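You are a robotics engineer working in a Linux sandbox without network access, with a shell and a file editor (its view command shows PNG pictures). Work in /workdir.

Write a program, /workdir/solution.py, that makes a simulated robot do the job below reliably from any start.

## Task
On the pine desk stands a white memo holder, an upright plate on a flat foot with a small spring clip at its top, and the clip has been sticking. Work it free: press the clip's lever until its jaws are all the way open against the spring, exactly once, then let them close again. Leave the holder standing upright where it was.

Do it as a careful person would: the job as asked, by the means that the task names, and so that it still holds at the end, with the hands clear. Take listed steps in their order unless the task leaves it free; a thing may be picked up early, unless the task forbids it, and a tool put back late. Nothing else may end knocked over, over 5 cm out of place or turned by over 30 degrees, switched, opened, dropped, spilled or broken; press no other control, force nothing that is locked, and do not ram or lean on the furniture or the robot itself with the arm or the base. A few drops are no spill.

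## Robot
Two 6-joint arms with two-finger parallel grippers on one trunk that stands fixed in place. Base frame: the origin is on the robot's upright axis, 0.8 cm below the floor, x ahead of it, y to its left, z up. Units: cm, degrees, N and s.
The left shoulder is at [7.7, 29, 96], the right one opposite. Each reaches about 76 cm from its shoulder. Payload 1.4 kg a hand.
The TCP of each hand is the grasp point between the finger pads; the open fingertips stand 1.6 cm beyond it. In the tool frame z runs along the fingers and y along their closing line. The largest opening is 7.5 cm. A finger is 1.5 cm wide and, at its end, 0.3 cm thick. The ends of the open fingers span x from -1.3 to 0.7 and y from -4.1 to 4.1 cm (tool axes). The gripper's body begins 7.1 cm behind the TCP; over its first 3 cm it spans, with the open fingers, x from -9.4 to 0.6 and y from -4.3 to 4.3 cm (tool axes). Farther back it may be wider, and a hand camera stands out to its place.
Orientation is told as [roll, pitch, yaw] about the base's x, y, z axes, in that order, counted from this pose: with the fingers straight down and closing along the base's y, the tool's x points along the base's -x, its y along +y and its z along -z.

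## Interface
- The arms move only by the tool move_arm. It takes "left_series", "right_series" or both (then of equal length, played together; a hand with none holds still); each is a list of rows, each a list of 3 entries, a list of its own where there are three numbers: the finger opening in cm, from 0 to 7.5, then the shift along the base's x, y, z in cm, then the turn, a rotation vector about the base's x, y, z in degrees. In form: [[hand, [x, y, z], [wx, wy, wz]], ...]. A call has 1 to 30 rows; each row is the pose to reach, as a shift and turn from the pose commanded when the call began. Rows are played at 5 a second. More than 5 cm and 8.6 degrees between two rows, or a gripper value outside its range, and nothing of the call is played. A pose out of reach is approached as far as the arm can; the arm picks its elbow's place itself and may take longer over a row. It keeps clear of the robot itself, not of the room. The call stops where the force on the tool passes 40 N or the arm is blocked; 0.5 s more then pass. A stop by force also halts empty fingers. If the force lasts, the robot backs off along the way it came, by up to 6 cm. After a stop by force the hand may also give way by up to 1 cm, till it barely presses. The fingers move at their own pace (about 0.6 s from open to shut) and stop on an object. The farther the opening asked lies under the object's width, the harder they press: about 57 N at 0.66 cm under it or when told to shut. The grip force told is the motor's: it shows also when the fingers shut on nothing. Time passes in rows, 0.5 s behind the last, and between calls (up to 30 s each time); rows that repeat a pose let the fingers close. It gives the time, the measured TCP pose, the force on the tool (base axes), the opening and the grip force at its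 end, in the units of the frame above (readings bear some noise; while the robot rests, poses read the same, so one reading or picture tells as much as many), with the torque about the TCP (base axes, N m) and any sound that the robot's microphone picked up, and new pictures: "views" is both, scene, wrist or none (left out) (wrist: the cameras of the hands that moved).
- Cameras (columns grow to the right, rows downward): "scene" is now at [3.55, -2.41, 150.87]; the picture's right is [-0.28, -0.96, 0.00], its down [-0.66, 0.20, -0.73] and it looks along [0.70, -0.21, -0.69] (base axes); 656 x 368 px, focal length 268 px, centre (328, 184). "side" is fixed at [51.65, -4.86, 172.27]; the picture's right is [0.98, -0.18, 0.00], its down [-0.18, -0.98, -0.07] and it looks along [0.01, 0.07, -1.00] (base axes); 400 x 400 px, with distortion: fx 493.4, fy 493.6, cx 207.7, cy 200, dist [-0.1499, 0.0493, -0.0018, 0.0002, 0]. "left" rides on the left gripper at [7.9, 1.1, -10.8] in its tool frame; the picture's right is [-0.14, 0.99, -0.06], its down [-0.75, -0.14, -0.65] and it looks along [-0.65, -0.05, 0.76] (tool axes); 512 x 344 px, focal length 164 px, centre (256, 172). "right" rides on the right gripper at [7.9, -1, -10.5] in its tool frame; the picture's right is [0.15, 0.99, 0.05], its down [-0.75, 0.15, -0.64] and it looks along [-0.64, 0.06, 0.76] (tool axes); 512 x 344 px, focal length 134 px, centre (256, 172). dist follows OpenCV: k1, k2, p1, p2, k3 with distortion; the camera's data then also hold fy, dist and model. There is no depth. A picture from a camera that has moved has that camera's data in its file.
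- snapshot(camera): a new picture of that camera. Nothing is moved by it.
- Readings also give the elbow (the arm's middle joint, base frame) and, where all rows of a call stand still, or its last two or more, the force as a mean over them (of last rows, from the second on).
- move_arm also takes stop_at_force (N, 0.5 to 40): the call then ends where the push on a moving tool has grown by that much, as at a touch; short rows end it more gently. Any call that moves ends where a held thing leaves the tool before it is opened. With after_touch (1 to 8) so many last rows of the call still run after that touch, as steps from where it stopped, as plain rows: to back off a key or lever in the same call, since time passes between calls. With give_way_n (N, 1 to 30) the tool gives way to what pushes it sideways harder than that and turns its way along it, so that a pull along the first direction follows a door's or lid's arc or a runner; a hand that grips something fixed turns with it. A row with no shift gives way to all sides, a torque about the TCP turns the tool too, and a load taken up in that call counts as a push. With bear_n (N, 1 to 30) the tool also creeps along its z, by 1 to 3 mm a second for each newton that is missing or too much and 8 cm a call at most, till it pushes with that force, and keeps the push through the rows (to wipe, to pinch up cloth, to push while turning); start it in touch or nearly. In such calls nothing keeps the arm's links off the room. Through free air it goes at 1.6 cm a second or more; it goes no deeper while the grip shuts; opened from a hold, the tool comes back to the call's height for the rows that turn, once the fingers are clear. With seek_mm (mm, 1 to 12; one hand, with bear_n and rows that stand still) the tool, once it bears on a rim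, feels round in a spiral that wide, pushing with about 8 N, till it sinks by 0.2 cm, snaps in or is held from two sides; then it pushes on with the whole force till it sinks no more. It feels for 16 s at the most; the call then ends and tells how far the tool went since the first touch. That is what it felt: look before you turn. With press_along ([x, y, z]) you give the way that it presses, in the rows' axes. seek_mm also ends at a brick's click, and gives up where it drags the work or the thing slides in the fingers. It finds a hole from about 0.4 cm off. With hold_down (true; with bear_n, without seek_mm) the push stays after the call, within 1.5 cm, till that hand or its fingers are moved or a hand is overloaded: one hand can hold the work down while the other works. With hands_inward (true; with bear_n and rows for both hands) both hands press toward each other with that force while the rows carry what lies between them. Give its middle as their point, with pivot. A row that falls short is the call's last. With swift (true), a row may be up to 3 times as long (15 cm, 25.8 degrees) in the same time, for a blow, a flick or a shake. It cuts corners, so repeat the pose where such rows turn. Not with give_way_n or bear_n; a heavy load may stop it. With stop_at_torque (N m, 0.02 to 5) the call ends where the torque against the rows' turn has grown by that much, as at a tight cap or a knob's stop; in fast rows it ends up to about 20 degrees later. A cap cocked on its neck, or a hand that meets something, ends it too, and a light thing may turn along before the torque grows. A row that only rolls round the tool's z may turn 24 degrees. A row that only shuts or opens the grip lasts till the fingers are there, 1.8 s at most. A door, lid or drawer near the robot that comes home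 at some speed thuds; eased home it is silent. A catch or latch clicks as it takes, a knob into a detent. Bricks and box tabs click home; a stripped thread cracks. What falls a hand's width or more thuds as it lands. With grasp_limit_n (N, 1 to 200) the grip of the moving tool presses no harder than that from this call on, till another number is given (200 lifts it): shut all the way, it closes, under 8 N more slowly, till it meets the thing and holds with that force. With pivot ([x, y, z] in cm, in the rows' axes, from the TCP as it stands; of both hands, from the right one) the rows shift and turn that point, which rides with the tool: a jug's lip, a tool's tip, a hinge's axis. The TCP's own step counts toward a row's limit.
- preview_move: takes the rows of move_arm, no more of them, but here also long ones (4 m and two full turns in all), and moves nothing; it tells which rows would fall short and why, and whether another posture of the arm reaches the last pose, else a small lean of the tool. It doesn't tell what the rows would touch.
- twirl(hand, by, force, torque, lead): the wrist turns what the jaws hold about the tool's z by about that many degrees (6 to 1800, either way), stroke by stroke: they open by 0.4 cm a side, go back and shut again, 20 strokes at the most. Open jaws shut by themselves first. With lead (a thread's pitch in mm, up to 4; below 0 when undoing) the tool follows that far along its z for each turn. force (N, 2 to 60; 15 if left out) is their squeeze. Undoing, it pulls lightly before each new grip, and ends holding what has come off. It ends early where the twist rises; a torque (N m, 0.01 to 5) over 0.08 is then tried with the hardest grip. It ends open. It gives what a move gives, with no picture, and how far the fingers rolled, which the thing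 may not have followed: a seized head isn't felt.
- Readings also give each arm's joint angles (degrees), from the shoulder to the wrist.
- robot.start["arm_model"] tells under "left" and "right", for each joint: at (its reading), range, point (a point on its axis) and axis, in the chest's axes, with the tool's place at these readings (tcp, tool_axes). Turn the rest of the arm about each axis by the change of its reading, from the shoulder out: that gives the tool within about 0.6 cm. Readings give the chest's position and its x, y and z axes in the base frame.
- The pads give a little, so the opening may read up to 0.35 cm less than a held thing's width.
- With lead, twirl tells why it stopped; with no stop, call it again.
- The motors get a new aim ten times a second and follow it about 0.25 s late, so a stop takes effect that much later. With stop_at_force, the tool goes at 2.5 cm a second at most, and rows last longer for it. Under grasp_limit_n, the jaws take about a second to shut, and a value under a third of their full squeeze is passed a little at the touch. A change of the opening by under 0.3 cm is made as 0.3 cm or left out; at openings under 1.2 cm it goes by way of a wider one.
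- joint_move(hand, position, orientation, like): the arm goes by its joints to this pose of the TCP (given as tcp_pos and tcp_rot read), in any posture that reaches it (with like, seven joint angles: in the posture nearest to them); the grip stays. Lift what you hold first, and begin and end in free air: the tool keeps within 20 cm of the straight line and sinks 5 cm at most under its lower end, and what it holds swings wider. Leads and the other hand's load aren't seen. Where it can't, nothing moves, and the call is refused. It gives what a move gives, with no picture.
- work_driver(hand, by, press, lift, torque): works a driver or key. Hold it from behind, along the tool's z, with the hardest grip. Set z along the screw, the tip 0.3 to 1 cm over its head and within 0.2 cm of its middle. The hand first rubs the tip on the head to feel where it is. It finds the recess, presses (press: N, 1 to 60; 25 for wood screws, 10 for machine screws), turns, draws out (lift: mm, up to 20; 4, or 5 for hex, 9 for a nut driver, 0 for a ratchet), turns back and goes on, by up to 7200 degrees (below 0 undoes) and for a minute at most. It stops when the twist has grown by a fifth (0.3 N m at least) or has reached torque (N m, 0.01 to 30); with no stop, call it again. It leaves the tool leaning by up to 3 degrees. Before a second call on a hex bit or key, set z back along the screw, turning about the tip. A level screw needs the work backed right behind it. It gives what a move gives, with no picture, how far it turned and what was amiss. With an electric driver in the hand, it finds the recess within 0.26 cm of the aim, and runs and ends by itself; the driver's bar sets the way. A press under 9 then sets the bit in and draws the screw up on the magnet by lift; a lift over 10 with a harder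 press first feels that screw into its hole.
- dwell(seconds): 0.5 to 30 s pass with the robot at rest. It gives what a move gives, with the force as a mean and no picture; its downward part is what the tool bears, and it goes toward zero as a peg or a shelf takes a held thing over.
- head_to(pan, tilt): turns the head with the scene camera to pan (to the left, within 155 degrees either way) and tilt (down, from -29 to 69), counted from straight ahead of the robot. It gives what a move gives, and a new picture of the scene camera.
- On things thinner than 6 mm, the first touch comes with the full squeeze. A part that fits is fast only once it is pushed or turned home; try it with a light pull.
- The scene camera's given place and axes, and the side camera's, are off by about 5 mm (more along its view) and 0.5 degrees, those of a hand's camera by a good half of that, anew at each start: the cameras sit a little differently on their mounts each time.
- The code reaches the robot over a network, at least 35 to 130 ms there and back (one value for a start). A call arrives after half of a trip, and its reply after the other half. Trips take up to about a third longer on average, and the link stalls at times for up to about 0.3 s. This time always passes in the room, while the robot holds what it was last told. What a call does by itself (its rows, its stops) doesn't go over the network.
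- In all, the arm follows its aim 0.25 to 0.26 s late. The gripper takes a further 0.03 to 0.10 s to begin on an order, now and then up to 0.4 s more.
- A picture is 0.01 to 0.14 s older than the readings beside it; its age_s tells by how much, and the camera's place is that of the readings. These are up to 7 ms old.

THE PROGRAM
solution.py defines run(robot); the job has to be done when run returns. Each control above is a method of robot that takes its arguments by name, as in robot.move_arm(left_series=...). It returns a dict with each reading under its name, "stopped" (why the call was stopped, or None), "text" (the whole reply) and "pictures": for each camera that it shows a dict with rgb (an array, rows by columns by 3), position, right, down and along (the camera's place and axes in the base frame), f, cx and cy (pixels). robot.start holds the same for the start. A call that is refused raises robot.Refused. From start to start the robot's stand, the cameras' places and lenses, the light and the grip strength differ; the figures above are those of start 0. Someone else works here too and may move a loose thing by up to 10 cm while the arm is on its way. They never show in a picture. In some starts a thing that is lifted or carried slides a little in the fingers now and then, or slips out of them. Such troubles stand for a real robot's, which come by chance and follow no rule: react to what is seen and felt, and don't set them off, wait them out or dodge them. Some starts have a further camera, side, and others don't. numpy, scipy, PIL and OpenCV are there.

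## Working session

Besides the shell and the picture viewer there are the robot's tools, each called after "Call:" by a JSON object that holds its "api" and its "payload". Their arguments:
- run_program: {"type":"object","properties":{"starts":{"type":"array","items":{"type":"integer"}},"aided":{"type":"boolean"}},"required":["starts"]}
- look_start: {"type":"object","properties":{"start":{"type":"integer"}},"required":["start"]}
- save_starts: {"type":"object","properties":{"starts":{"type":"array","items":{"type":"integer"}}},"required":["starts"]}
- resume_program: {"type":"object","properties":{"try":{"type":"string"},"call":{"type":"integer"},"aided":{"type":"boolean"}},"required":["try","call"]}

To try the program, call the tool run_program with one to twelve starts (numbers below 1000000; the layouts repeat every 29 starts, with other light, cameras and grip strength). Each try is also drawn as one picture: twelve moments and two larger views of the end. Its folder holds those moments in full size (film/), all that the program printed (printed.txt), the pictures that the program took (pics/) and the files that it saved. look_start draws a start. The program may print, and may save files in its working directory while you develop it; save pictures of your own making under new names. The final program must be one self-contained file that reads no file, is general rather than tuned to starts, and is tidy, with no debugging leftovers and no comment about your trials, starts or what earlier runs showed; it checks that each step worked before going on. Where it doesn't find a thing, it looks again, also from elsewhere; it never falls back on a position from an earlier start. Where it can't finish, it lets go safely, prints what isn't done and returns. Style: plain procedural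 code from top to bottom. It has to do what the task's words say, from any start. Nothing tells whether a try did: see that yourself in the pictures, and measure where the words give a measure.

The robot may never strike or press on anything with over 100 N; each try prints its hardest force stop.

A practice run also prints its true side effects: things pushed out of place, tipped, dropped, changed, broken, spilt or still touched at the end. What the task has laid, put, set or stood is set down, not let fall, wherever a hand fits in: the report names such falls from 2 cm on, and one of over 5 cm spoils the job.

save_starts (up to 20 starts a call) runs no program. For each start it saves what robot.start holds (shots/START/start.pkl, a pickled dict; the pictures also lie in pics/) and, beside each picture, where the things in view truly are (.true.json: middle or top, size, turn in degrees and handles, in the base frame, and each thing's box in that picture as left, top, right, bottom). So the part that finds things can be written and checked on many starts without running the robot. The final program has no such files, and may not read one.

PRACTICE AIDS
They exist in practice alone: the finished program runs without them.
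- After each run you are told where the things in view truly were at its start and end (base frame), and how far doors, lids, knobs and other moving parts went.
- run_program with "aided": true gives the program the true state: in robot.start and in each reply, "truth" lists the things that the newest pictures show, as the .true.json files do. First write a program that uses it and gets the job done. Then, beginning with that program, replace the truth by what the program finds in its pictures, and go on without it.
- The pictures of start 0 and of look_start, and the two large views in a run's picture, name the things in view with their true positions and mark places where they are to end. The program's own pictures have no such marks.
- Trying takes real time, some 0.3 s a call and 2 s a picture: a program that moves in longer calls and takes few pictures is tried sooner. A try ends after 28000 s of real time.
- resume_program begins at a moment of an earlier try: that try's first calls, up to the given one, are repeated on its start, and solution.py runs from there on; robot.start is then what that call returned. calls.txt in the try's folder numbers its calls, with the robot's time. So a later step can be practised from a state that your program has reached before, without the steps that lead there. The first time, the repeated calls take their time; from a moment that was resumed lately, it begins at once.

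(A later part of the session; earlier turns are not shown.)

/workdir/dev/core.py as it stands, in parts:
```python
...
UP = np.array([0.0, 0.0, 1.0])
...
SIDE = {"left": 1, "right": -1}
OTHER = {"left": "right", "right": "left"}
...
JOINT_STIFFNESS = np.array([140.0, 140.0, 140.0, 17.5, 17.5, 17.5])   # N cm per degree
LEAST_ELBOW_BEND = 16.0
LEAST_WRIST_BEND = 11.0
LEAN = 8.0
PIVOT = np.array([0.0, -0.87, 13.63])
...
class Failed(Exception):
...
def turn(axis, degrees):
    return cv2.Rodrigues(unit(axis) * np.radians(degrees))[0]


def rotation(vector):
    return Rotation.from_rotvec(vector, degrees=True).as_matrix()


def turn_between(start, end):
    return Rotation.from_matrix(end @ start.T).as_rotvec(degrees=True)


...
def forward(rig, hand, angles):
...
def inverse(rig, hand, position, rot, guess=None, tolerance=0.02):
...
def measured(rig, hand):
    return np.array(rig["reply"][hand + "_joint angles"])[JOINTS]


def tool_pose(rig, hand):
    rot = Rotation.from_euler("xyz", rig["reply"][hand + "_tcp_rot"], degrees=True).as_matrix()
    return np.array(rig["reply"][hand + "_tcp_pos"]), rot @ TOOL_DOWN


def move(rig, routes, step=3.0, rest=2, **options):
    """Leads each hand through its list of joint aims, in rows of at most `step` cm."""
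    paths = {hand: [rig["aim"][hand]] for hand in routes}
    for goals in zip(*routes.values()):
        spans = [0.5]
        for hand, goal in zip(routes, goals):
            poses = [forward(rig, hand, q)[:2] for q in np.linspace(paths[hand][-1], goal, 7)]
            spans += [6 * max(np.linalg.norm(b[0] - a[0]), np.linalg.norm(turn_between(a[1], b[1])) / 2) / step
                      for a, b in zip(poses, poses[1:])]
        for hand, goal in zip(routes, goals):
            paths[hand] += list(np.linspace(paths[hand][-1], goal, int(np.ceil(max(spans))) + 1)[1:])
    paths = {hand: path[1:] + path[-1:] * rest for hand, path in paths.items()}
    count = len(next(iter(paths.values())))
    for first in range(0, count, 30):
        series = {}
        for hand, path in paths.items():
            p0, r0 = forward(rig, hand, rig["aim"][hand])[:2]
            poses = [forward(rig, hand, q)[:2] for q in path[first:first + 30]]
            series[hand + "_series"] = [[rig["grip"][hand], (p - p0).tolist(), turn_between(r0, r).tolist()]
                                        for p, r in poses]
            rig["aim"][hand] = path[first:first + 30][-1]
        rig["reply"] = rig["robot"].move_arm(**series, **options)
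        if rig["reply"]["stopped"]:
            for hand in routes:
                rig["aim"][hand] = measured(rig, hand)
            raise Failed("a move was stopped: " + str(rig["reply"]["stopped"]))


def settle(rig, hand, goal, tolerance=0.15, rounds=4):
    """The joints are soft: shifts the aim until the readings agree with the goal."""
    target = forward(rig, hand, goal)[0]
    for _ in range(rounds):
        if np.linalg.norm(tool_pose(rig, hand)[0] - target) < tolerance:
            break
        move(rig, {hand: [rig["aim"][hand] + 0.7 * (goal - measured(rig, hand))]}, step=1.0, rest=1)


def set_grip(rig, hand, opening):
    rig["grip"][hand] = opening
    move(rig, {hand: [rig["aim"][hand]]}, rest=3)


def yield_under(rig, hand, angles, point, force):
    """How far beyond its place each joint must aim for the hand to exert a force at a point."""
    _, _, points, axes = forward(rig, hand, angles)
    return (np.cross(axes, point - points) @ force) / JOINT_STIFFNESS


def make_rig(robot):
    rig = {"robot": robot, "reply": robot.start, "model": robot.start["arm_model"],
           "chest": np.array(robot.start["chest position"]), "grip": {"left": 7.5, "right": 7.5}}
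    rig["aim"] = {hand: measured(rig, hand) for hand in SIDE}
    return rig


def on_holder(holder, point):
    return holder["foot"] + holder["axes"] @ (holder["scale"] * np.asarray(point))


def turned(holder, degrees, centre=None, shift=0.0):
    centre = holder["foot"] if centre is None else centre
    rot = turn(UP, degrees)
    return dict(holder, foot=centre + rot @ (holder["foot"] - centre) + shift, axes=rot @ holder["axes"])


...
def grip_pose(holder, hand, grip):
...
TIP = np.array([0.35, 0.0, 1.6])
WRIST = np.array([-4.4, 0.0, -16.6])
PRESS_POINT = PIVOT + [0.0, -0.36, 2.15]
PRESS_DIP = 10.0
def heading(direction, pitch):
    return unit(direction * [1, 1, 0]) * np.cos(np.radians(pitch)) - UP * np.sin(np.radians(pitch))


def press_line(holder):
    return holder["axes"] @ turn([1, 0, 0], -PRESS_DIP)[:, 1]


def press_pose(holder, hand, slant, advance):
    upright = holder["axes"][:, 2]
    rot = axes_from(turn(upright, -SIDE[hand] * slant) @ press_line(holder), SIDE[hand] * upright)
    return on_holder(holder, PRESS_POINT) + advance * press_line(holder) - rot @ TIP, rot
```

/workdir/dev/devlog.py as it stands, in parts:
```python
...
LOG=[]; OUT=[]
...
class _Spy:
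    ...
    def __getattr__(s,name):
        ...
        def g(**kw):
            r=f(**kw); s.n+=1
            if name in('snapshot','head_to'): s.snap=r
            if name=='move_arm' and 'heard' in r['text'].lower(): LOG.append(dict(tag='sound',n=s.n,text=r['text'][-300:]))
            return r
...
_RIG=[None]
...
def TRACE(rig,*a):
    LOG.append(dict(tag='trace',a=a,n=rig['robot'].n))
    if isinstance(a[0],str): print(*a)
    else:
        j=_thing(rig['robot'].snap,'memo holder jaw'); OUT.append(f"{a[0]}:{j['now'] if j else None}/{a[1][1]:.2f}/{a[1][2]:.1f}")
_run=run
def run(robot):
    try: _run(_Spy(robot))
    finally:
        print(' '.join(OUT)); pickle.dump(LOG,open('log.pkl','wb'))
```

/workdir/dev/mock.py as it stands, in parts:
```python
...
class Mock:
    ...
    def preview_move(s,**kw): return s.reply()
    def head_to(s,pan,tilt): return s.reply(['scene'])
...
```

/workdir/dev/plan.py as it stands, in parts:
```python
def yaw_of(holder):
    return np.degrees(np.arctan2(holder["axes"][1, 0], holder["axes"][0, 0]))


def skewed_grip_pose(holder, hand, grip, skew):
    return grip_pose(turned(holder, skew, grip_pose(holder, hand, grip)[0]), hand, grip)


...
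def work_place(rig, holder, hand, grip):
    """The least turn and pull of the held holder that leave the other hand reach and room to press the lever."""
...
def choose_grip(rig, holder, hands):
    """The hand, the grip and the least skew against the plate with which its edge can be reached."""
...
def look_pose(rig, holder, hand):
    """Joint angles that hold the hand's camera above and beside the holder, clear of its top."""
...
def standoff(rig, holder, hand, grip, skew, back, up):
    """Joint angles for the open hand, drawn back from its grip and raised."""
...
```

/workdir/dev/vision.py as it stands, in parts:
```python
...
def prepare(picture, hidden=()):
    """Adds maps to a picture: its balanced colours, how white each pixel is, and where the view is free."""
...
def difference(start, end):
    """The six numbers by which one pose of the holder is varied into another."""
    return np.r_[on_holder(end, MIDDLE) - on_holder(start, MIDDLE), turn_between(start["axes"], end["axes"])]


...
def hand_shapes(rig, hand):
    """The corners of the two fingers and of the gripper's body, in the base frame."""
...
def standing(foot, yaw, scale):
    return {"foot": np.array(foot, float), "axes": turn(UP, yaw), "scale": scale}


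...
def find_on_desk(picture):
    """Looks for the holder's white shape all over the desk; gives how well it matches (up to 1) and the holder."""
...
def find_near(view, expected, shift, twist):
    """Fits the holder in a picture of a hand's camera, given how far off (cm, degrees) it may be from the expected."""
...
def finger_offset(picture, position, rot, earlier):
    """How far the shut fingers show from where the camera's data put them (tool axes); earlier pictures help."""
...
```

```bash
cd /workdir/dev; python - <<'E'
c=open('core.py').read()
a=c.index('def settle'); b=c.index('def set_grip')
c=c[:a]+'''def slack(rig, hand, change):
    """How far each joint's aim has to lead for the joint to make this change against its friction."""
    lag, way = rig["aim"][hand] - measured(rig, hand), np.sign(change)
    return lag + (way * np.maximum(JOINT_FRICTION, way * lag) - lag) * np.minimum(np.abs(change) / 0.1, 1)


def go_to(rig, hand, goal, tolerance=0.25):
    """A short and exact move: takes up the joints' slack first, and goes on until the readings agree."""
    for _ in range(3):
        lead = slack(rig, hand, goal - measured(rig, hand))
        move(rig, {hand: [measured(rig, hand) + lead, goal + lead]}, step=1.2)
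        if np.linalg.norm(tool_pose(rig, hand)[0] - forward(rig, hand, goal)[0]) < tolerance:
            break


'''+c[b:]
c=c.replace("LEAST_ELBOW_BEND = ","JOINT_FRICTION = np.array([0.2, 0.75, 0.35, 0.2, 0.27, 0.2])          # degrees that a moving joint trails its aim\nLEAST_ELBOW_BEND = ",1)
c=c.replace("[0.0, -0.36, 2.15]","[0.0, -0.48, 2.0]")
open('core.py','w').write(c)
E
cat > main.py <<'E'


# ---------------------------------------------------------------- the job

READY = np.array([0.0, -18, 122, 32, 76, -14])
BEARING = 2.5
PRESS_FORCES = (1, 3, 5, 7, 10, 13, 16, 19, 22, 25, 28, 31)


def reach(rig, hand, position, rot, guess=None):
    for first in (measured(rig, hand) if guess is None else guess, None):
        angles = inverse(rig, hand, position, rot, first, tolerance=1.0)
        if angles is not None:
            return angles
    raise Failed("a pose of the " + hand + " hand is out of reach")


def snapshot(rig, camera):
    return rig["robot"].snapshot(camera=camera)["pictures"][camera]


def survey(rig):
    """Takes both hands out of the way and finds the holder with the head's camera."""
    move(rig, {hand: [READY] for hand in SIDE}, step=3.8)
    match, holder = find_on_desk(snapshot(rig, "scene"))
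    for pan, tilt in ((0, 48), (-20, 45), (20, 45), (0, 33)):
        if match > 0.86:
            break
        picture = rig["robot"].head_to(pan=pan, tilt=tilt)["pictures"]["scene"]
        match, holder = max((match, holder), find_on_desk(picture), key=lambda found: found[0])
    if match < 0.75:
        raise Failed("no upright holder is in sight")
    return holder


def see(rig, hand, expected, shift=0.6, twist=2.0):
    """The holder as this hand's camera shows it, in the frame of this arm's readings."""
    view = rig["view"] = prepare(snapshot(rig, hand), hand_shapes(rig, hand))
    share, holder = find_near(view, expected, shift, twist)
    if share < 0.7:
        wider = find_near(view, expected, 1.5 * shift, 2 * twist)
        share, holder = wider if wider[0] > share + 0.1 else (share, holder)
    if share < 0.5:
        raise Failed("the " + hand + " hand does not see the holder where it should be")
    return holder


def take_hold(rig, holder):
    """Grips the plate by its edge, beside the clip."""
    hand, _, _ = choose_grip(rig, holder, [rig["holding"]] if rig["home"] else SIDE)
    rig["holding"] = hand
    rig["grip"].update({hand: 7.5, OTHER[hand]: 0.0})
    move(rig, {hand: [look_pose(rig, holder, hand)], OTHER[hand]: [READY]})
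    holder = see(rig, hand, holder, 2.2, 5)
    _, grip, skew = choose_grip(rig, holder, [hand])
    rig["at plate"] = True
    move(rig, {hand: [standoff(rig, holder, hand, grip, skew, 8, 7), standoff(rig, holder, hand, grip, skew, 6, 2.5)]})
    holder = see(rig, hand, holder, 1.2, 3)
    _, grip, skew = choose_grip(rig, holder, [hand])
    for _ in range(4):
        if inverse(rig, hand, *skewed_grip_pose(holder, hand, grip, skew), tolerance=0.2) is None:
            _, grip, skew = choose_grip(rig, holder, [hand])
        go_to(rig, hand, reach(rig, hand, *skewed_grip_pose(holder, hand, grip, skew)))
        holder = see(rig, hand, holder)
        miss = np.linalg.norm(skewed_grip_pose(holder, hand, grip, skew)[0] - tool_pose(rig, hand)[0])
        if miss < 0.4:
            break
    if miss > 0.7:
        raise Failed("the fingers did not get to the plate's edge")
    rig["home"] = rig["home"] or holder
    rig["lag"] = rig["aim"][hand] - measured(rig, hand)
    set_grip(rig, hand, 2.0)
    set_grip(rig, hand, 0.0)
    rig["held"] = turned(holder, skew, grip_pose(holder, hand, grip)[0]), tool_pose(rig, hand)
    check_hold(rig)
    return holder, grip


def held_holder(rig):
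    """Where the holder is now, going by the hand that holds it."""
    holder, (before, rot_before) = rig["held"]
    now, rot_now = tool_pose(rig, rig["holding"])
    rot = rot_now @ rot_before.T
    return dict(holder, foot=now + rot @ (holder["foot"] - before), axes=rot @ holder["axes"])


def check_hold(rig):
    """Feels that the plate is between the fingers, and sees how it sits there."""
    hand = rig["holding"]
    for _ in range(3):
        if 0.1 < rig["reply"][hand + "_grip_width"] < 0.7:
            rig["held"] = see(rig, hand, held_holder(rig), twist=3), tool_pose(rig, hand)
            return
        TRACE(rig, "width", rig["reply"][hand + "_grip_width"])
        set_grip(rig, hand, 0.0)
    rig["held"] = None
    raise Failed("the plate is not flat between the fingers")


def carrying_pose(rig, target, share=1.0):
    """The pose of the holding hand when it has brought the holder this share of the way to the target."""
    holder, (position, rot) = held_holder(rig), tool_pose(rig, rig["holding"])
    part = rotation(share * turn_between(holder["axes"], target["axes"]))
    return holder["foot"] + share * (target["foot"] - holder["foot"]) + part @ (position - holder["foot"]), part @ rot


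def slide(rig, target):
    """Slides the held holder over the desk to the target, bearing lightly on it."""
    hand, route = rig["holding"], []
    angles, twist = measured(rig, hand), np.linalg.norm(difference(held_holder(rig), target)[3:])
    for share in np.linspace(0, 1, 2 + int(twist / 5))[1:]:
        position, rot = carrying_pose(rig, target, share)
        angles = reach(rig, hand, position, rot, angles)
        route.append(angles + rig["lag"] + yield_under(rig, hand, angles, position, -BEARING * UP))
    move(rig, {hand: route}, step=1.5)
    check_hold(rig)


def pressing_angles(rig, hand, holder, slant, advance):
    position, rot = press_pose(holder, hand, slant, advance)
    return reach(rig, hand, position - rot @ rig["finger offset"], rot)


def tip_on_lever(rig, hand, holder):
    """How far the fingertip is beside and above the point to be pressed, and how far it has turned the lever."""
    position, rot = tool_pose(rig, hand)
    tip = (position + rot @ (TIP + rig["finger offset"]) - holder["foot"]) @ holder["axes"] / holder["scale"]
    aside, deeper, above = tip - PRESS_POINT
    height = (tip - PIVOT)[2]
    return aside, above, LEAN + np.degrees(np.arctan2(deeper - (PRESS_POINT - PIVOT)[2] * np.tan(np.radians(LEAN)), height))


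def hands_fit(rig, aims):
    """Whether the robot lets its two hands aim this close to each other."""
    series = {hand + "_series": rows_to(rig, hand, np.linspace(rig["aim"][hand], aim, 4)[1:]) for hand, aim in aims.items()}
    return "other arm" not in rig["robot"].preview_move(**series)["text"]


def bring_finger(rig, hand, slant):
    """Brings the shut fingers of the free hand in front of the lever."""
    holder, backdrop = held_holder(rig), snapshot(rig, hand)["rgb"]
    position, rot = press_pose(standing(holder["foot"], yaw_of(holder), holder["scale"]), hand, slant, -7)
    high = reach(rig, hand, position + 5 * UP - 3 * rot[:, 2], rot)
    rig["way back"] = [{hand: READY}, {hand: high}]
    move(rig, {hand: [high, reach(rig, hand, position + UP, rot, high)]})
    rig["way back"].append({hand: rig["aim"][hand]})
    holder = see(rig, hand, holder, 2.2, 5)
    rig["finger offset"] = finger_offset(rig["view"], *tool_pose(rig, hand), [backdrop])
    while slant > 5 and inverse(rig, hand, *press_pose(holder, hand, slant, 1.8), measured(rig, hand)) is None:
        slant -= 3
    go_to(rig, hand, pressing_angles(rig, hand, holder, slant, -3.0), tolerance=0.6)
    return see(rig, hand, holder), slant


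def press_once(rig, hand, holder, slant):
    """Pushes the lever harder and harder while the other hand pushes back, until the lever yields no more."""
    holding = rig["holding"]
    rest, anchor, held = rig["aim"][holding], measured(rig, holding), held_holder(rig)
    touching, through = [pressing_angles(rig, hand, holder, slant, advance) for advance in (0.0, 1.0)]
    lead = slack(rig, hand, through - measured(rig, hand))
    move(rig, {hand: [measured(rig, hand) + lead]}, rest=0)
    push, resist, opened = press_line(holder), -heading(held["axes"][:, 1], 0), []
    for force in PRESS_FORCES:
        angles = touching + min(force / 10, 1) * (through - touching)
        aims = {holding: rest + yield_under(rig, holding, anchor, on_holder(held, PRESS_POINT), force * resist),
                hand: angles + lead + yield_under(rig, hand, angles, on_holder(holder, PRESS_POINT), force * push)}
        if force > 5 and not hands_fit(rig, aims):
            TRACE(rig, "guard", force)
            break
        move(rig, {name: [aim] for name, aim in aims.items()}, step=0.35, rest=3)
        holder = see(rig, hand, holder)
        aside, above, angle = tip_on_lever(rig, hand, holder)
        TRACE(rig, force, (aside, above, angle))
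        margin = 0.0 if force < 5 else 0.3
        if not (-0.5 - margin < above < 0.38 + margin and abs(aside) < 1.0 + 2 * margin and angle < 40):
            break
        opened.append(angle)
        if len(opened) > 2 and angle > 16 and angle - opened[-3] < 1.5 and force >= 16:
            return True
    return max(opened, default=0) > 22


def work_lever(rig, slant):
    hand = OTHER[rig["holding"]]
    holder, slant = bring_finger(rig, hand, slant)
    for _ in range(5):
        for gap in (1.3, 0.6):
            go_to(rig, hand, pressing_angles(rig, hand, holder, slant, -gap))
            holder = see(rig, hand, holder)
            if gap > 1:
                rig["way back"][3:] = [dict(rig["aim"])]
        rig["pressed"] = press_once(rig, hand, holder, slant)
        retrace(rig, keep=3)
        if rig["pressed"]:
            return
        holder = see(rig, hand, holder)
    raise Failed("the fingertip did not stay on the lever")


def retrace(rig, keep=0):
    """Eases off the lever and takes the pressing hand back the way it came."""
    while len(rig["way back"]) > keep:
        aims = rig["way back"].pop()
        move(rig, {hand: [aim] for hand, aim in aims.items()}, step=0.4 if len(aims) == 2 else 3.0)


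def set_back(rig):
    """Slides the holder back to where it stood, turned as little from it as the arm's reach allows."""
    hand = rig["holding"]
    check_hold(rig)
    for _ in range(3):
        for skew in range(0, 61, 2):
            target = turned(rig["home"], SIDE[hand] * skew, shift=np.array([-max(0, skew - 16) / 6, 0, 0]))
            if inverse(rig, hand, *carrying_pose(rig, target), measured(rig, hand), tolerance=0.2) is not None:
                break
        miss = difference(held_holder(rig), target)
        if np.linalg.norm(miss[:3]) < 0.6 and np.linalg.norm(miss[3:]) < 4:
            break
        slide(rig, target)


def let_go(rig):
    """Opens the fingers little by little and draws the hand off the plate."""
    hand, rig["held"] = rig["holding"], None
    for opening in (1.5, 2.5, 4.0, 7.5):
        if opening > rig["grip"][hand]:
            set_grip(rig, hand, opening)
    (position, rot), route = tool_pose(rig, hand), []
    for back, up in ((4, 2), (8, 7)):
        place = position - back * heading(rot[:, 2], 0) + up * UP
        options = [inverse(rig, hand, place, turn(UP, SIDE[hand] * extra) @ rot, measured(rig, hand), tolerance=0.5)
                   for extra in range(0, 31, 3)]
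        route += [angles for angles in options if angles is not None][:1]
    move(rig, {hand: route + [READY]}, step=2.5)
    rig["at plate"] = False


def attempt(step, *arguments):
    try:
        step(*arguments)
    except Failed as trouble:
        print("Trouble:", trouble)


def hold_and_press(rig, holder):
    holder, grip = take_hold(rig, holder)
    if not rig["pressed"]:
        degrees, pull, slant = work_place(rig, holder, rig["holding"], grip)
        TRACE(rig, "plan", rig["holding"], grip[0], degrees, pull, slant)
        slide(rig, turned(holder, degrees, shift=np.array([-pull, 0, 0])))
        work_lever(rig, slant)


def run(robot):
    rig = make_rig(robot)
    rig.update({"home": None, "held": None, "holding": None, "at plate": False, "pressed": False, "way back": []})
    first = holder = survey(rig)
    for _ in range(3):
        attempt(hold_and_press, rig, holder)
        attempt(retrace, rig)
        if rig["held"]:
            attempt(set_back, rig)
        if rig["at plate"]:
            attempt(let_go, rig)
        holder = survey(rig)
        if rig["pressed"]:
            break
    TRACE(rig, "end", difference(first, holder).round(1)[[0, 1, 5]])
E
python - <<'E'
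c=open('core.py').read()
c=c.replace('''def move(rig''','''def rows_to(rig, hand, aims):
    """The rows of move_arm that lead from the hand's present aim through these joint aims."""
    position, rot = forward(rig, hand, rig["aim"][hand])[:2]
    poses = [forward(rig, hand, angles)[:2] for angles in aims]
    return [[rig["grip"][hand], (p - position).tolist(), turn_between(rot, r).tolist()] for p, r in poses]


def move(rig''',1)
a=c.index("        series = {}\n"); b=c.index('''        rig["reply"] = rig["robot"].move_arm''')
c=c[:a]+'''        series = {hand + "_series": rows_to(rig, hand, path[first:first + 30]) for hand, path in paths.items()}
        rig["aim"].update({hand: path[first:first + 30][-1] for hand, path in paths.items()})
'''+c[b:]
open('core.py','w').write(c)
d=open('devlog.py').read()
d=d.replace('''{a[1][1]:.2f}/{a[1][2]:.1f}")''','''{a[1][2]:.1f}/{a[1][1]:.1f}")''').replace("if isinstance(a[0],str): print(*a)","if isinstance(a[0],str): OUT.append('['+' '.join(map(str,a))+']')")
d=d.replace('''            if name=='move_arm' and 'heard' in r['text'].lower(): LOG.append(dict(tag='sound',n=s.n,text=r['text'][-300:]))''','''            if name=='move_arm':
                if 'heard' in r['text'].lower(): OUT.append('<'+r['text'].split('heard:')[-1].strip()[:20]+'>')
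                LOG.append(dict(tag='move',n=s.n,aim=dict(_RIG[0]['aim']),last={k:v for k,v in r.items() if k not in('pictures','truth')}))''')
d=d.replace("print(' '.join(OUT));","print(' '.join(OUT),'min share',round(min([e['share'] for e in LOG if e['tag']=='near'] or [0]),2));")
open('devlog.py','w').write(d)
E
cat core.py plan.py vision.py main.py devlog.py > ../solution.py; python mock.py 5 41 | cut -c1-400
```

```text
Trouble: the fingers did not get to the plate's edge
Trouble: the fingers did not get to the plate's edge
[plan left 25.0 -70 0 30] 1:-0.0/3.2/-0.7 1:-0.0/2.5/-0.7 1:-0.0/3.1/-0.6 1:-0.0/4.0/-0.5 3:-0.0/16.4/-0.5 1:-0.0/4.0/-0.4 3:-0.0/16.0/-0.5 5:-0.0/27.6/-0.5 7:-0.0/38.1/-0.5 10:-0.0/50.8/-0.6 [end [0. 0. 0.]] min share 0.9
ok 5 163 calls 931 rows
[plan left 5.0 20 0 30] 1:-0.0/0.5/-0.7 1:-0.0/-0.5/-0.8 1:-0.0/0.4/-0.6 1:-0.0/1.7/-0.5 1:-0.0/1.6/-0.4 3:-0.0/14.1/-0.5 5:-0.0/26.1/-0.5 7:-0.0/37.0/-0.6 10:-0.0/50.5/-0.6 [end [0. 0. 0.]] min share 0.9
ok 41 119 calls 599 rows
```

Call:
{"api": "run_program", "payload": {"starts": [5,0,30,43,27], "aided": true}}

```text
start 5: the program ran to its end; ended at 105 s after 61 calls; force stops 0; side effects: none; picture: runs/020_start5/film.png
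truly, at the start (base frame, cm): memo holder jaw middle [68.7, -3.9, 88.7], turned to -0.0 degrees (shut 0.0, open 25.0); blue phone stand back rest middle [59.5, -32.7, 80.3], turned to 27.0 degrees (shut 10.0, open 84.0); blue phone stand middle [59.5, -32.7, 76.3], turned -134.0 degrees; memo holder middle [68.5, -3.0, 82.1], turned 11.0 degrees; mouse middle [52.1, -45.0, 77.7], turned -111.0 degrees; mouse pad middle [51.4, -44.2, 75.8], turned -136.0 degrees
truly, at the end (base frame, cm): memo holder jaw middle [69.3, -3.4, 88.7], turned to -0.0 degrees (shut 0.0, open 25.0); blue phone stand back rest middle [59.5, -32.7, 80.3], turned to 27.0 degrees (shut 10.0, open 84.0); mouse middle [52.1, -45.0, 77.7], turned -111.0 degrees; blue phone stand middle [59.5, -32.7, 76.3], turned -134.0 degrees; mouse left button middle [55.1, -44.9, 78.6], slid to -0.0 (shut 0.0, open 0.2); mouse pad middle [51.4, -44.2, 75.8], turned -136.0 degrees; answering machine page key middle [65.6, -40.2, 79.1], slid to -0.0 (shut 0.0, open 0.2); address book middle [37.7, -55.9, 76.2], turned -131.0 degrees; answering machine erase key middle [67.8, -38.8, 79.1], slid to -0.0 (shut 0.0, open 0.2); pine desk right first drawer middle [39.8, -40.1, 64.5], slid to 0.0 (shut 0.0, open 40.0); keyboard number pad three key middle [70.5, -28.9, 77.6], slid to -0.0 (shut 0.0, open 0.3); answering machine play key middle [70.0, -37.3, 79.1], slid to -0.0 (shut 0.0, open 0.2); cordless phone middle [71.3, -43.9, 84.6], turned -146.0 degrees; keyboard number pad two key middle [71.9, -27.6, 77.6], slid to -0.0 (shut 0.0, open 0.3); keyboard number pad zero key middle [71.9, -24.9, 77.6], slid to -0.0 (shut 0.0, open 0.3); keyboard number pad six key middle [71.8, -30.3, 77.6], slid to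 -0.0 (shut 0.0, open 0.3)
truly, parts that move: memo holder jaw turns from 0 (shut) to 25 (open) degrees: -0 at the start, -0 to 25 on the way, -0 at the end; blue phone stand back rest turns from 10 (shut) to 84 (open) degrees: 27 at the start, 27 to 27 on the way, 27 at the end; pine desk right first drawer slides from 0 (shut) to 400 (open) mm: 0 at the start, 0 to 0 on the way, 0 at the end; keyboard number pad three key slides from 0 (shut) to 3 (open) mm: -0 at the start, -0 to -0 on the way, -0 at the end; answering machine play key slides from 0 (shut) to 2 (open) mm: -0 at the start, -0 to -0 on the way, -0 at the end; keyboard number pad two key slides from 0 (shut) to 3 (open) mm: -0 at the start, -0 to -0 on the way, -0 at the end; keyboard number pad six key slides from 0 (shut) to 3 (open) mm: -0 at the start, -0 to -0 on the way, -0 at the end; keyboard number pad zero key slides from 0 (shut) to 3 (open) mm: -0 at the start, -0 to -0 on the way, -0 at the end
[plan left 25.0 -65 0 30] 1:-0.0/3.2/0.0 3:2.7/7.4/-0.1 5:4.2/10.3/-0.1 7:6.0/10.8/-0.0 10:9.0/14.7/-0.3 <thud> 13:25.0/29.5/-0.3 16:25.0/30.5/-0.3 19:25.0/30.6/-0.3 [end [ 0.6  0.4 -0.7]] min share 0.76

start 0: the program ran to its end; ended at 90 s after 59 calls; force stops 0; side effects: none; picture: runs/020_start0/film.png
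truly, at the start (base frame, cm): memo holder jaw middle [64.4, -0.8, 89.1], turned to -0.0 degrees (shut 0.0, open 25.0); blue phone stand back rest middle [54.4, -28.4, 80.6], turned to 27.0 degrees (shut 10.0, open 84.0); blue phone stand middle [54.4, -28.4, 76.4], turned -157.0 degrees; memo holder middle [65.1, -0.3, 82.4], turned -50.0 degrees; mouse middle [46.3, -42.5, 77.8], turned -126.0 degrees; mouse pad middle [45.9, -41.6, 75.9], turned -151.0 degrees
truly, at the end (base frame, cm): memo holder jaw middle [64.4, -1.3, 89.1], turned to -0.0 degrees (shut 0.0, open 25.0); blue phone stand back rest middle [54.4, -28.4, 80.6], turned to 27.0 degrees (shut 10.0, open 84.0); mouse middle [46.3, -42.5, 77.8], turned -126.0 degrees; blue phone stand middle [54.4, -28.4, 76.4], turned -157.0 degrees; mouse left button middle [49.3, -43.3, 78.8], slid to -0.0 (shut 0.0, open 0.2); mouse pad middle [45.9, -41.6, 75.9], turned -151.0 degrees; answering machine page key middle [61.2, -37.4, 79.3], slid to -0.0 (shut 0.0, open 0.2); answering machine erase key middle [63.4, -35.9, 79.3], slid to -0.0 (shut 0.0, open 0.2); answering machine play key middle [65.6, -34.5, 79.3], slid to -0.0 (shut 0.0, open 0.2); cordless phone one key middle [67.3, -39.5, 84.6], slid to -0.0 (shut 0.0, open 0.1); cordless phone middle [66.8, -41.2, 84.8], turned -147.0 degrees; address book middle [33.0, -52.5, 76.4], turned -132.0 degrees; keyboard number pad three key middle [66.3, -26.1, 77.8], slid to -0.0 (shut 0.0, open 0.3); keyboard number pad six key middle [67.6, -27.5, 77.8], slid to -0.0 (shut 0.0, open 0.3); keyboard number pad two key middle [67.7, -24.8, 77.8], slid to -0.0 (shut 0.0, open 0.3); pine desk right first drawer middle [35.4, -36.7, 64.7], slid to 0.0 (shut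 0.0, open 40.0)
truly, parts that move: memo holder jaw turns from 0 (shut) to 25 (open) degrees: -0 at the start, -0 to 25 on the way, -0 at the end; blue phone stand back rest turns from 10 (shut) to 84 (open) degrees: 27 at the start, 27 to 27 on the way, 27 at the end; answering machine page key slides from 0 (shut) to 2 (open) mm: -0 at the start, -0 to -0 on the way, -0 at the end; answering machine erase key slides from 0 (shut) to 2 (open) mm: -0 at the start, -0 to -0 on the way, -0 at the end; answering machine play key slides from 0 (shut) to 2 (open) mm: -0 at the start, -0 to -0 on the way, -0 at the end; cordless phone one key slides from 0 (shut) to 1 (open) mm: -0 at the start, -0 to -0 on the way, -0 at the end; keyboard number pad three key slides from 0 (shut) to 3 (open) mm: -0 at the start, -0 to -0 on the way, -0 at the end; keyboard number pad six key slides from 0 (shut) to 3 (open) mm: -0 at the start, -0 to -0 on the way, -0 at the end
[plan left 25.0 0 0 30] 1:-0.0/-1.3/0.1 3:3.0/2.0/0.1 5:9.8/9.3/0.2 7:15.6/12.9/0.2 <thud> 10:24.7/20.4/0.1 13:25.0/25.2/0.1 16:25.0/24.7/-0.1 19:25.0/23.1/-0.1 [end [-0.1 -0.5 -0.4]] min share 0.76

start 30: the program ran to its end; ended at 220 s after 157 calls; force stops 0; side effects: none; picture: runs/020_start30/film.png
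truly, at the start (base frame, cm): memo holder jaw middle [69.0, 1.2, 89.5], turned to -0.0 degrees (shut 0.0, open 25.0); blue phone stand back rest middle [59.7, -26.7, 79.9], turned to 27.0 degrees (shut 10.0, open 84.0)
truly, at the end (base frame, cm): memo holder jaw middle [69.2, 1.3, 89.5], turned to -0.0 degrees (shut 0.0, open 25.0); blue phone stand back rest middle [59.7, -26.7, 79.9], turned to 27.0 degrees (shut 10.0, open 84.0); mouse middle [53.5, -40.9, 77.1], turned -109.0 degrees; mouse left button middle [56.5, -40.8, 78.1], slid to -0.0 (shut 0.0, open 0.2); mouse pad middle [52.7, -40.2, 75.2], turned -134.0 degrees; mouse right button middle [55.8, -42.9, 78.1], slid to -0.0 (shut 0.0, open 0.2); blue phone stand middle [59.8, -26.7, 75.7], turned -131.0 degrees; address book middle [39.5, -52.4, 75.6], turned -129.0 degrees; answering machine page key middle [66.8, -35.7, 78.5], slid to -0.0 (shut 0.0, open 0.2); pine desk right first drawer middle [41.0, -36.5, 63.9], slid to 0.0 (shut 0.0, open 40.0); answering machine erase key middle [68.9, -34.2, 78.5], slid to -0.0 (shut 0.0, open 0.2); answering machine play key middle [71.0, -32.6, 78.5], slid to -0.0 (shut 0.0, open 0.2); cordless phone middle [72.6, -39.2, 84.0], turned -144.0 degrees; keyboard number pad three key middle [71.3, -24.2, 77.0], slid to -0.0 (shut 0.0, open 0.3); keyboard number pad six key middle [72.6, -25.5, 77.0], slid to -0.0 (shut 0.0, open 0.3); answering machine middle [71.0, -37.1, 78.0], turned -144.0 degrees
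truly, parts that move: memo holder jaw turns from 0 (shut) to 25 (open) degrees: -0 at the start, -0 to 25 on the way, -0 at the end; blue phone stand back rest turns from 10 (shut) to 84 (open) degrees: 27 at the start, 27 to 27 on the way, 27 at the end; mouse left button slides from 0 (shut) to 2 (open) mm: -0 at the start, -0 to -0 on the way, -0 at the end; mouse right button slides from 0 (shut) to 2 (open) mm: -0 at the start, -0 to -0 on the way, -0 at the end; answering machine page key slides from 0 (shut) to 2 (open) mm: -0 at the start, -0 to -0 on the way, -0 at the end; pine desk right first drawer slides from 0 (shut) to 400 (open) mm: 0 at the start, 0 to 0 on the way, 0 at the end; answering machine erase key slides from 0 (shut) to 2 (open) mm: -0 at the start, -0 to -0 on the way, -0 at the end; answering machine play key slides from 0 (shut) to 2 (open) mm: -0 at the start, -0 to -0 on the way, -0 at the end
[plan left 25.0 -60 0 30] 1:-0.0/-7.9/-0.1 3:4.0/-4.4/-0.2 5:10.0/1.7/-0.2 7:16.4/6.7/-0.2 <thud> 10:23.7/13.5/-0.2 13:25.0/14.9/-0.2 16:25.0/13.9/-0.2 19:25.0/14.9/-0.2 22:25.0/14.3/-0.2 [guard 25] 1:0.6/-6.8/-0.1 3:5.9/-2.0/-0.2 5:10.3/2.3/-0.2 7:15.0/5.6/-0.2 10:22.6/12.1/-0.1 <thud> 13:25.0/13.0/-0.1 16:25.0/13.9/-0.1 19:25.0/15.9/-0.2 22:25.0/15.6/-0.2 [guard 25] 1:0.9/-6.2/-0.1 3:3.9/-2.6/-0.2 5:10.9/3.8/-0.2 7:15.9/6.7/-0.2 <thud> 10:24.2/14.3/-0.2 13:25.0/15.5/-0.2 16:25.0/14.9/-0.2 19:25.0/14.6/-0.2 22:25.0/15.2/-0.2 [guard 25] 1:0.4/-7.6/-0.1 3:5.6/-2.9/-0.0 5:8.7/-0.1/-0.0 7:16.4/7.7/0.1 <thud> 10:23.7/15.6/-0.1 13:25.0/15.9/-0.1 16:25.0/16.9/-0.1 [end [ 0.1  0.1 -1.2]] min share 0.71

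start 43: the program ran to its end; ended at 92 s after 57 calls; force stops 0; side effects: none; picture: runs/020_start43/film.png
truly, at the start (base frame, cm): memo holder jaw middle [75.2, -1.6, 87.7], turned to -0.0 degrees (shut 0.0, open 25.0); mouse middle [53.7, -42.4, 76.7], turned -105.0 degrees; mouse pad middle [52.9, -41.7, 74.8], turned -130.0 degrees; blue phone stand back rest middle [66.2, -31.3, 79.4], turned to 27.0 degrees (shut 10.0, open 84.0)
truly, at the end (base frame, cm): memo holder jaw middle [75.1, -2.3, 87.7], turned to -0.0 degrees (shut 0.0, open 25.0); mouse middle [53.7, -42.4, 76.7], turned -105.0 degrees; mouse left button middle [56.7, -42.0, 77.7], slid to -0.0 (shut 0.0, open 0.2); mouse pad middle [52.9, -41.7, 74.8], turned -130.0 degrees; mouse right button middle [56.2, -44.2, 77.7], slid to -0.0 (shut 0.0, open 0.2); blue phone stand back rest middle [66.2, -31.3, 79.4], turned to 27.0 degrees (shut 10.0, open 84.0); blue phone stand middle [66.2, -31.3, 75.3], turned -154.0 degrees; address book middle [42.8, -55.0, 75.2], turned -132.0 degrees; pine desk right first drawer middle [45.2, -39.2, 63.6], slid to 0.0 (shut 0.0, open 40.0); answering machine play key middle [75.4, -37.0, 78.1], slid to -0.0 (shut 0.0, open 0.2); keyboard number pad three key middle [76.1, -28.6, 76.6], slid to -0.0 (shut 0.0, open 0.3); cordless phone middle [76.6, -43.7, 83.6], turned -147.0 degrees
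truly, parts that move: memo holder jaw turns from 0 (shut) to 25 (open) degrees: -0 at the start, -0 to 25 on the way, -0 at the end; blue phone stand back rest turns from 10 (shut) to 84 (open) degrees: 27 at the start, 27 to 27 on the way, 27 at the end; pine desk right first drawer slides from 0 (shut) to 400 (open) mm: 0 at the start, 0 to 0 on the way, 0 at the end; answering machine play key slides from 0 (shut) to 2 (open) mm: -0 at the start, -0 to -0 on the way, -0 at the end; keyboard number pad three key slides from 0 (shut) to 3 (open) mm: -0 at the start, -0 to -0 on the way, -0 at the end; keyboard left key slides from 0 (shut) to 3 (open) mm: -0 at the start, -0 to -0 on the way, -0 at the end; keyboard down key slides from 0 (shut) to 3 (open) mm: -0 at the start, -0 to -0 on the way, -0 at the end; keyboard right key slides from 0 (shut) to 3 (open) mm: -0 at the start, -0 to -0 on the way, -0 at the end
[plan left 5.0 10 2 30] 1:3.9/4.5/0.1 3:6.7/8.1/0.1 5:13.1/11.3/0.1 7:18.1/18.6/0.1 <thud> 10:24.4/22.2/-0.1 13:25.0/23.2/-0.2 16:25.0/23.4/-0.2 [end [-0.1 -0.5  9.7]] min share 0.82

start 27: the program ran to its end; ended at 317 s after 215 calls; force stops 0; side effects: none; picture: runs/020_start27/film.png
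truly, at the start (base frame, cm): memo holder jaw middle [72.1, -2.4, 88.9], turned to -0.0 degrees (shut 0.0, open 25.0); blue phone stand back rest middle [60.4, -31.0, 79.8], turned to 27.0 degrees (shut 10.0, open 84.0); blue phone stand middle [60.4, -31.0, 75.7], turned 168.0 degrees
truly, at the end (base frame, cm): memo holder jaw middle [71.8, -1.0, 88.9], turned to -0.0 degrees (shut 0.0, open 25.0); blue phone stand back rest middle [60.4, -31.0, 79.8], turned to 27.0 degrees (shut 10.0, open 84.0); blue phone stand middle [60.4, -31.0, 75.7], turned 168.0 degrees; mouse left button middle [59.2, -45.6, 78.1], slid to -0.0 (shut 0.0, open 0.2); mouse middle [56.8, -47.5, 77.2], turned -74.0 degrees; mouse pad middle [55.9, -47.4, 75.3], turned -99.0 degrees; mouse right button middle [59.8, -47.8, 78.1], slid to -0.0 (shut 0.0, open 0.2); address book middle [37.5, -54.9, 75.7], turned -134.0 degrees; answering machine page key middle [66.3, -40.6, 78.6], slid to -0.0 (shut 0.0, open 0.2); cordless phone end key middle [70.2, -44.2, 85.9], slid to -0.0 (shut 0.0, open 0.1); answering machine erase key middle [68.5, -39.3, 78.6], slid to -0.0 (shut 0.0, open 0.2); pine desk right first drawer middle [40.5, -39.2, 64.0], slid to 0.0 (shut 0.0, open 40.0); answering machine play key middle [70.7, -37.9, 78.6], slid to -0.0 (shut 0.0, open 0.2); cordless phone middle [71.7, -44.6, 84.1], turned -149.0 degrees; keyboard number pad three key middle [71.7, -29.6, 77.1], slid to -0.0 (shut 0.0, open 0.3); keyboard number pad two key middle [73.1, -28.3, 77.1], slid to -0.0 (shut 0.0, open 0.3)
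truly, parts that move: memo holder jaw turns from 0 (shut) to 25 (open) degrees: -0 at the start, -0 to 25 on the way, -0 at the end; blue phone stand back rest turns from 10 (shut) to 84 (open) degrees: 27 at the start, 27 to 27 on the way, 27 at the end; mouse left button slides from 0 (shut) to 2 (open) mm: -0 at the start, -0 to -0 on the way, -0 at the end; mouse right button slides from 0 (shut) to 2 (open) mm: -0 at the start, -0 to -0 on the way, -0 at the end; answering machine page key slides from 0 (shut) to 2 (open) mm: -0 at the start, -0 to -0 on the way, -0 at the end; pine desk right first drawer slides from 0 (shut) to 400 (open) mm: 0 at the start, 0 to 0 on the way, 0 at the end; answering machine erase key slides from 0 (shut) to 2 (open) mm: -0 at the start, -0 to -0 on the way, -0 at the end; answering machine play key slides from 0 (shut) to 2 (open) mm: -0 at the start, -0 to -0 on the way, -0 at the end
Trouble: a move was stopped: stopped in row 3 (left hand): the arm was blocked (arm near the other arm); the commanded pose is now the measured one
Trouble: the fingers did not get to the plate's edge
Trouble: the fingertip did not stay on the lever
[plan left 25.0 -65 2 30] 1:-0.0/-7.4/-0.5 3:3.9/-4.3/-0.4 5:9.5/1.1/-0.5 7:14.3/7.6/-0.5 10:18.1/8.3/-0.4 13:21.9/12.1/-0.5 <thud> 16:24.5/11.7/-0.6 19:25.0/10.9/-0.4 22:25.0/11.9/-0.5 25:25.0/12.5/-0.5 [plan left 25.0 -55 0 30] 1:5.6/-7.6/-0.1 3:8.6/-1.7/0.0 5:14.7/1.8/-0.1 7:20.5/4.1/-0.1 <thud
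stops so far: 1> 10:25.0/9.8/-0.0 13:25.0/10.7/-0.1 [guard 16] 1:2.1/-7.9/-0.1 3:7.6/-5.1/-0.1 5:14.8/2.0/-0.0 7:18.5/4.0/-0.1 <thud
stops so far: 1> 10:24.8/8.4/-0.1 13:25.0/9.6/-0.1 [guard 16] 1:-0.0/-13.2/-0.7 1:-0.0/-39.1/-1.6 1:0.7/-12.4/-0.6 [end [-0.4  1.5  0.5]] min share 0.7
```

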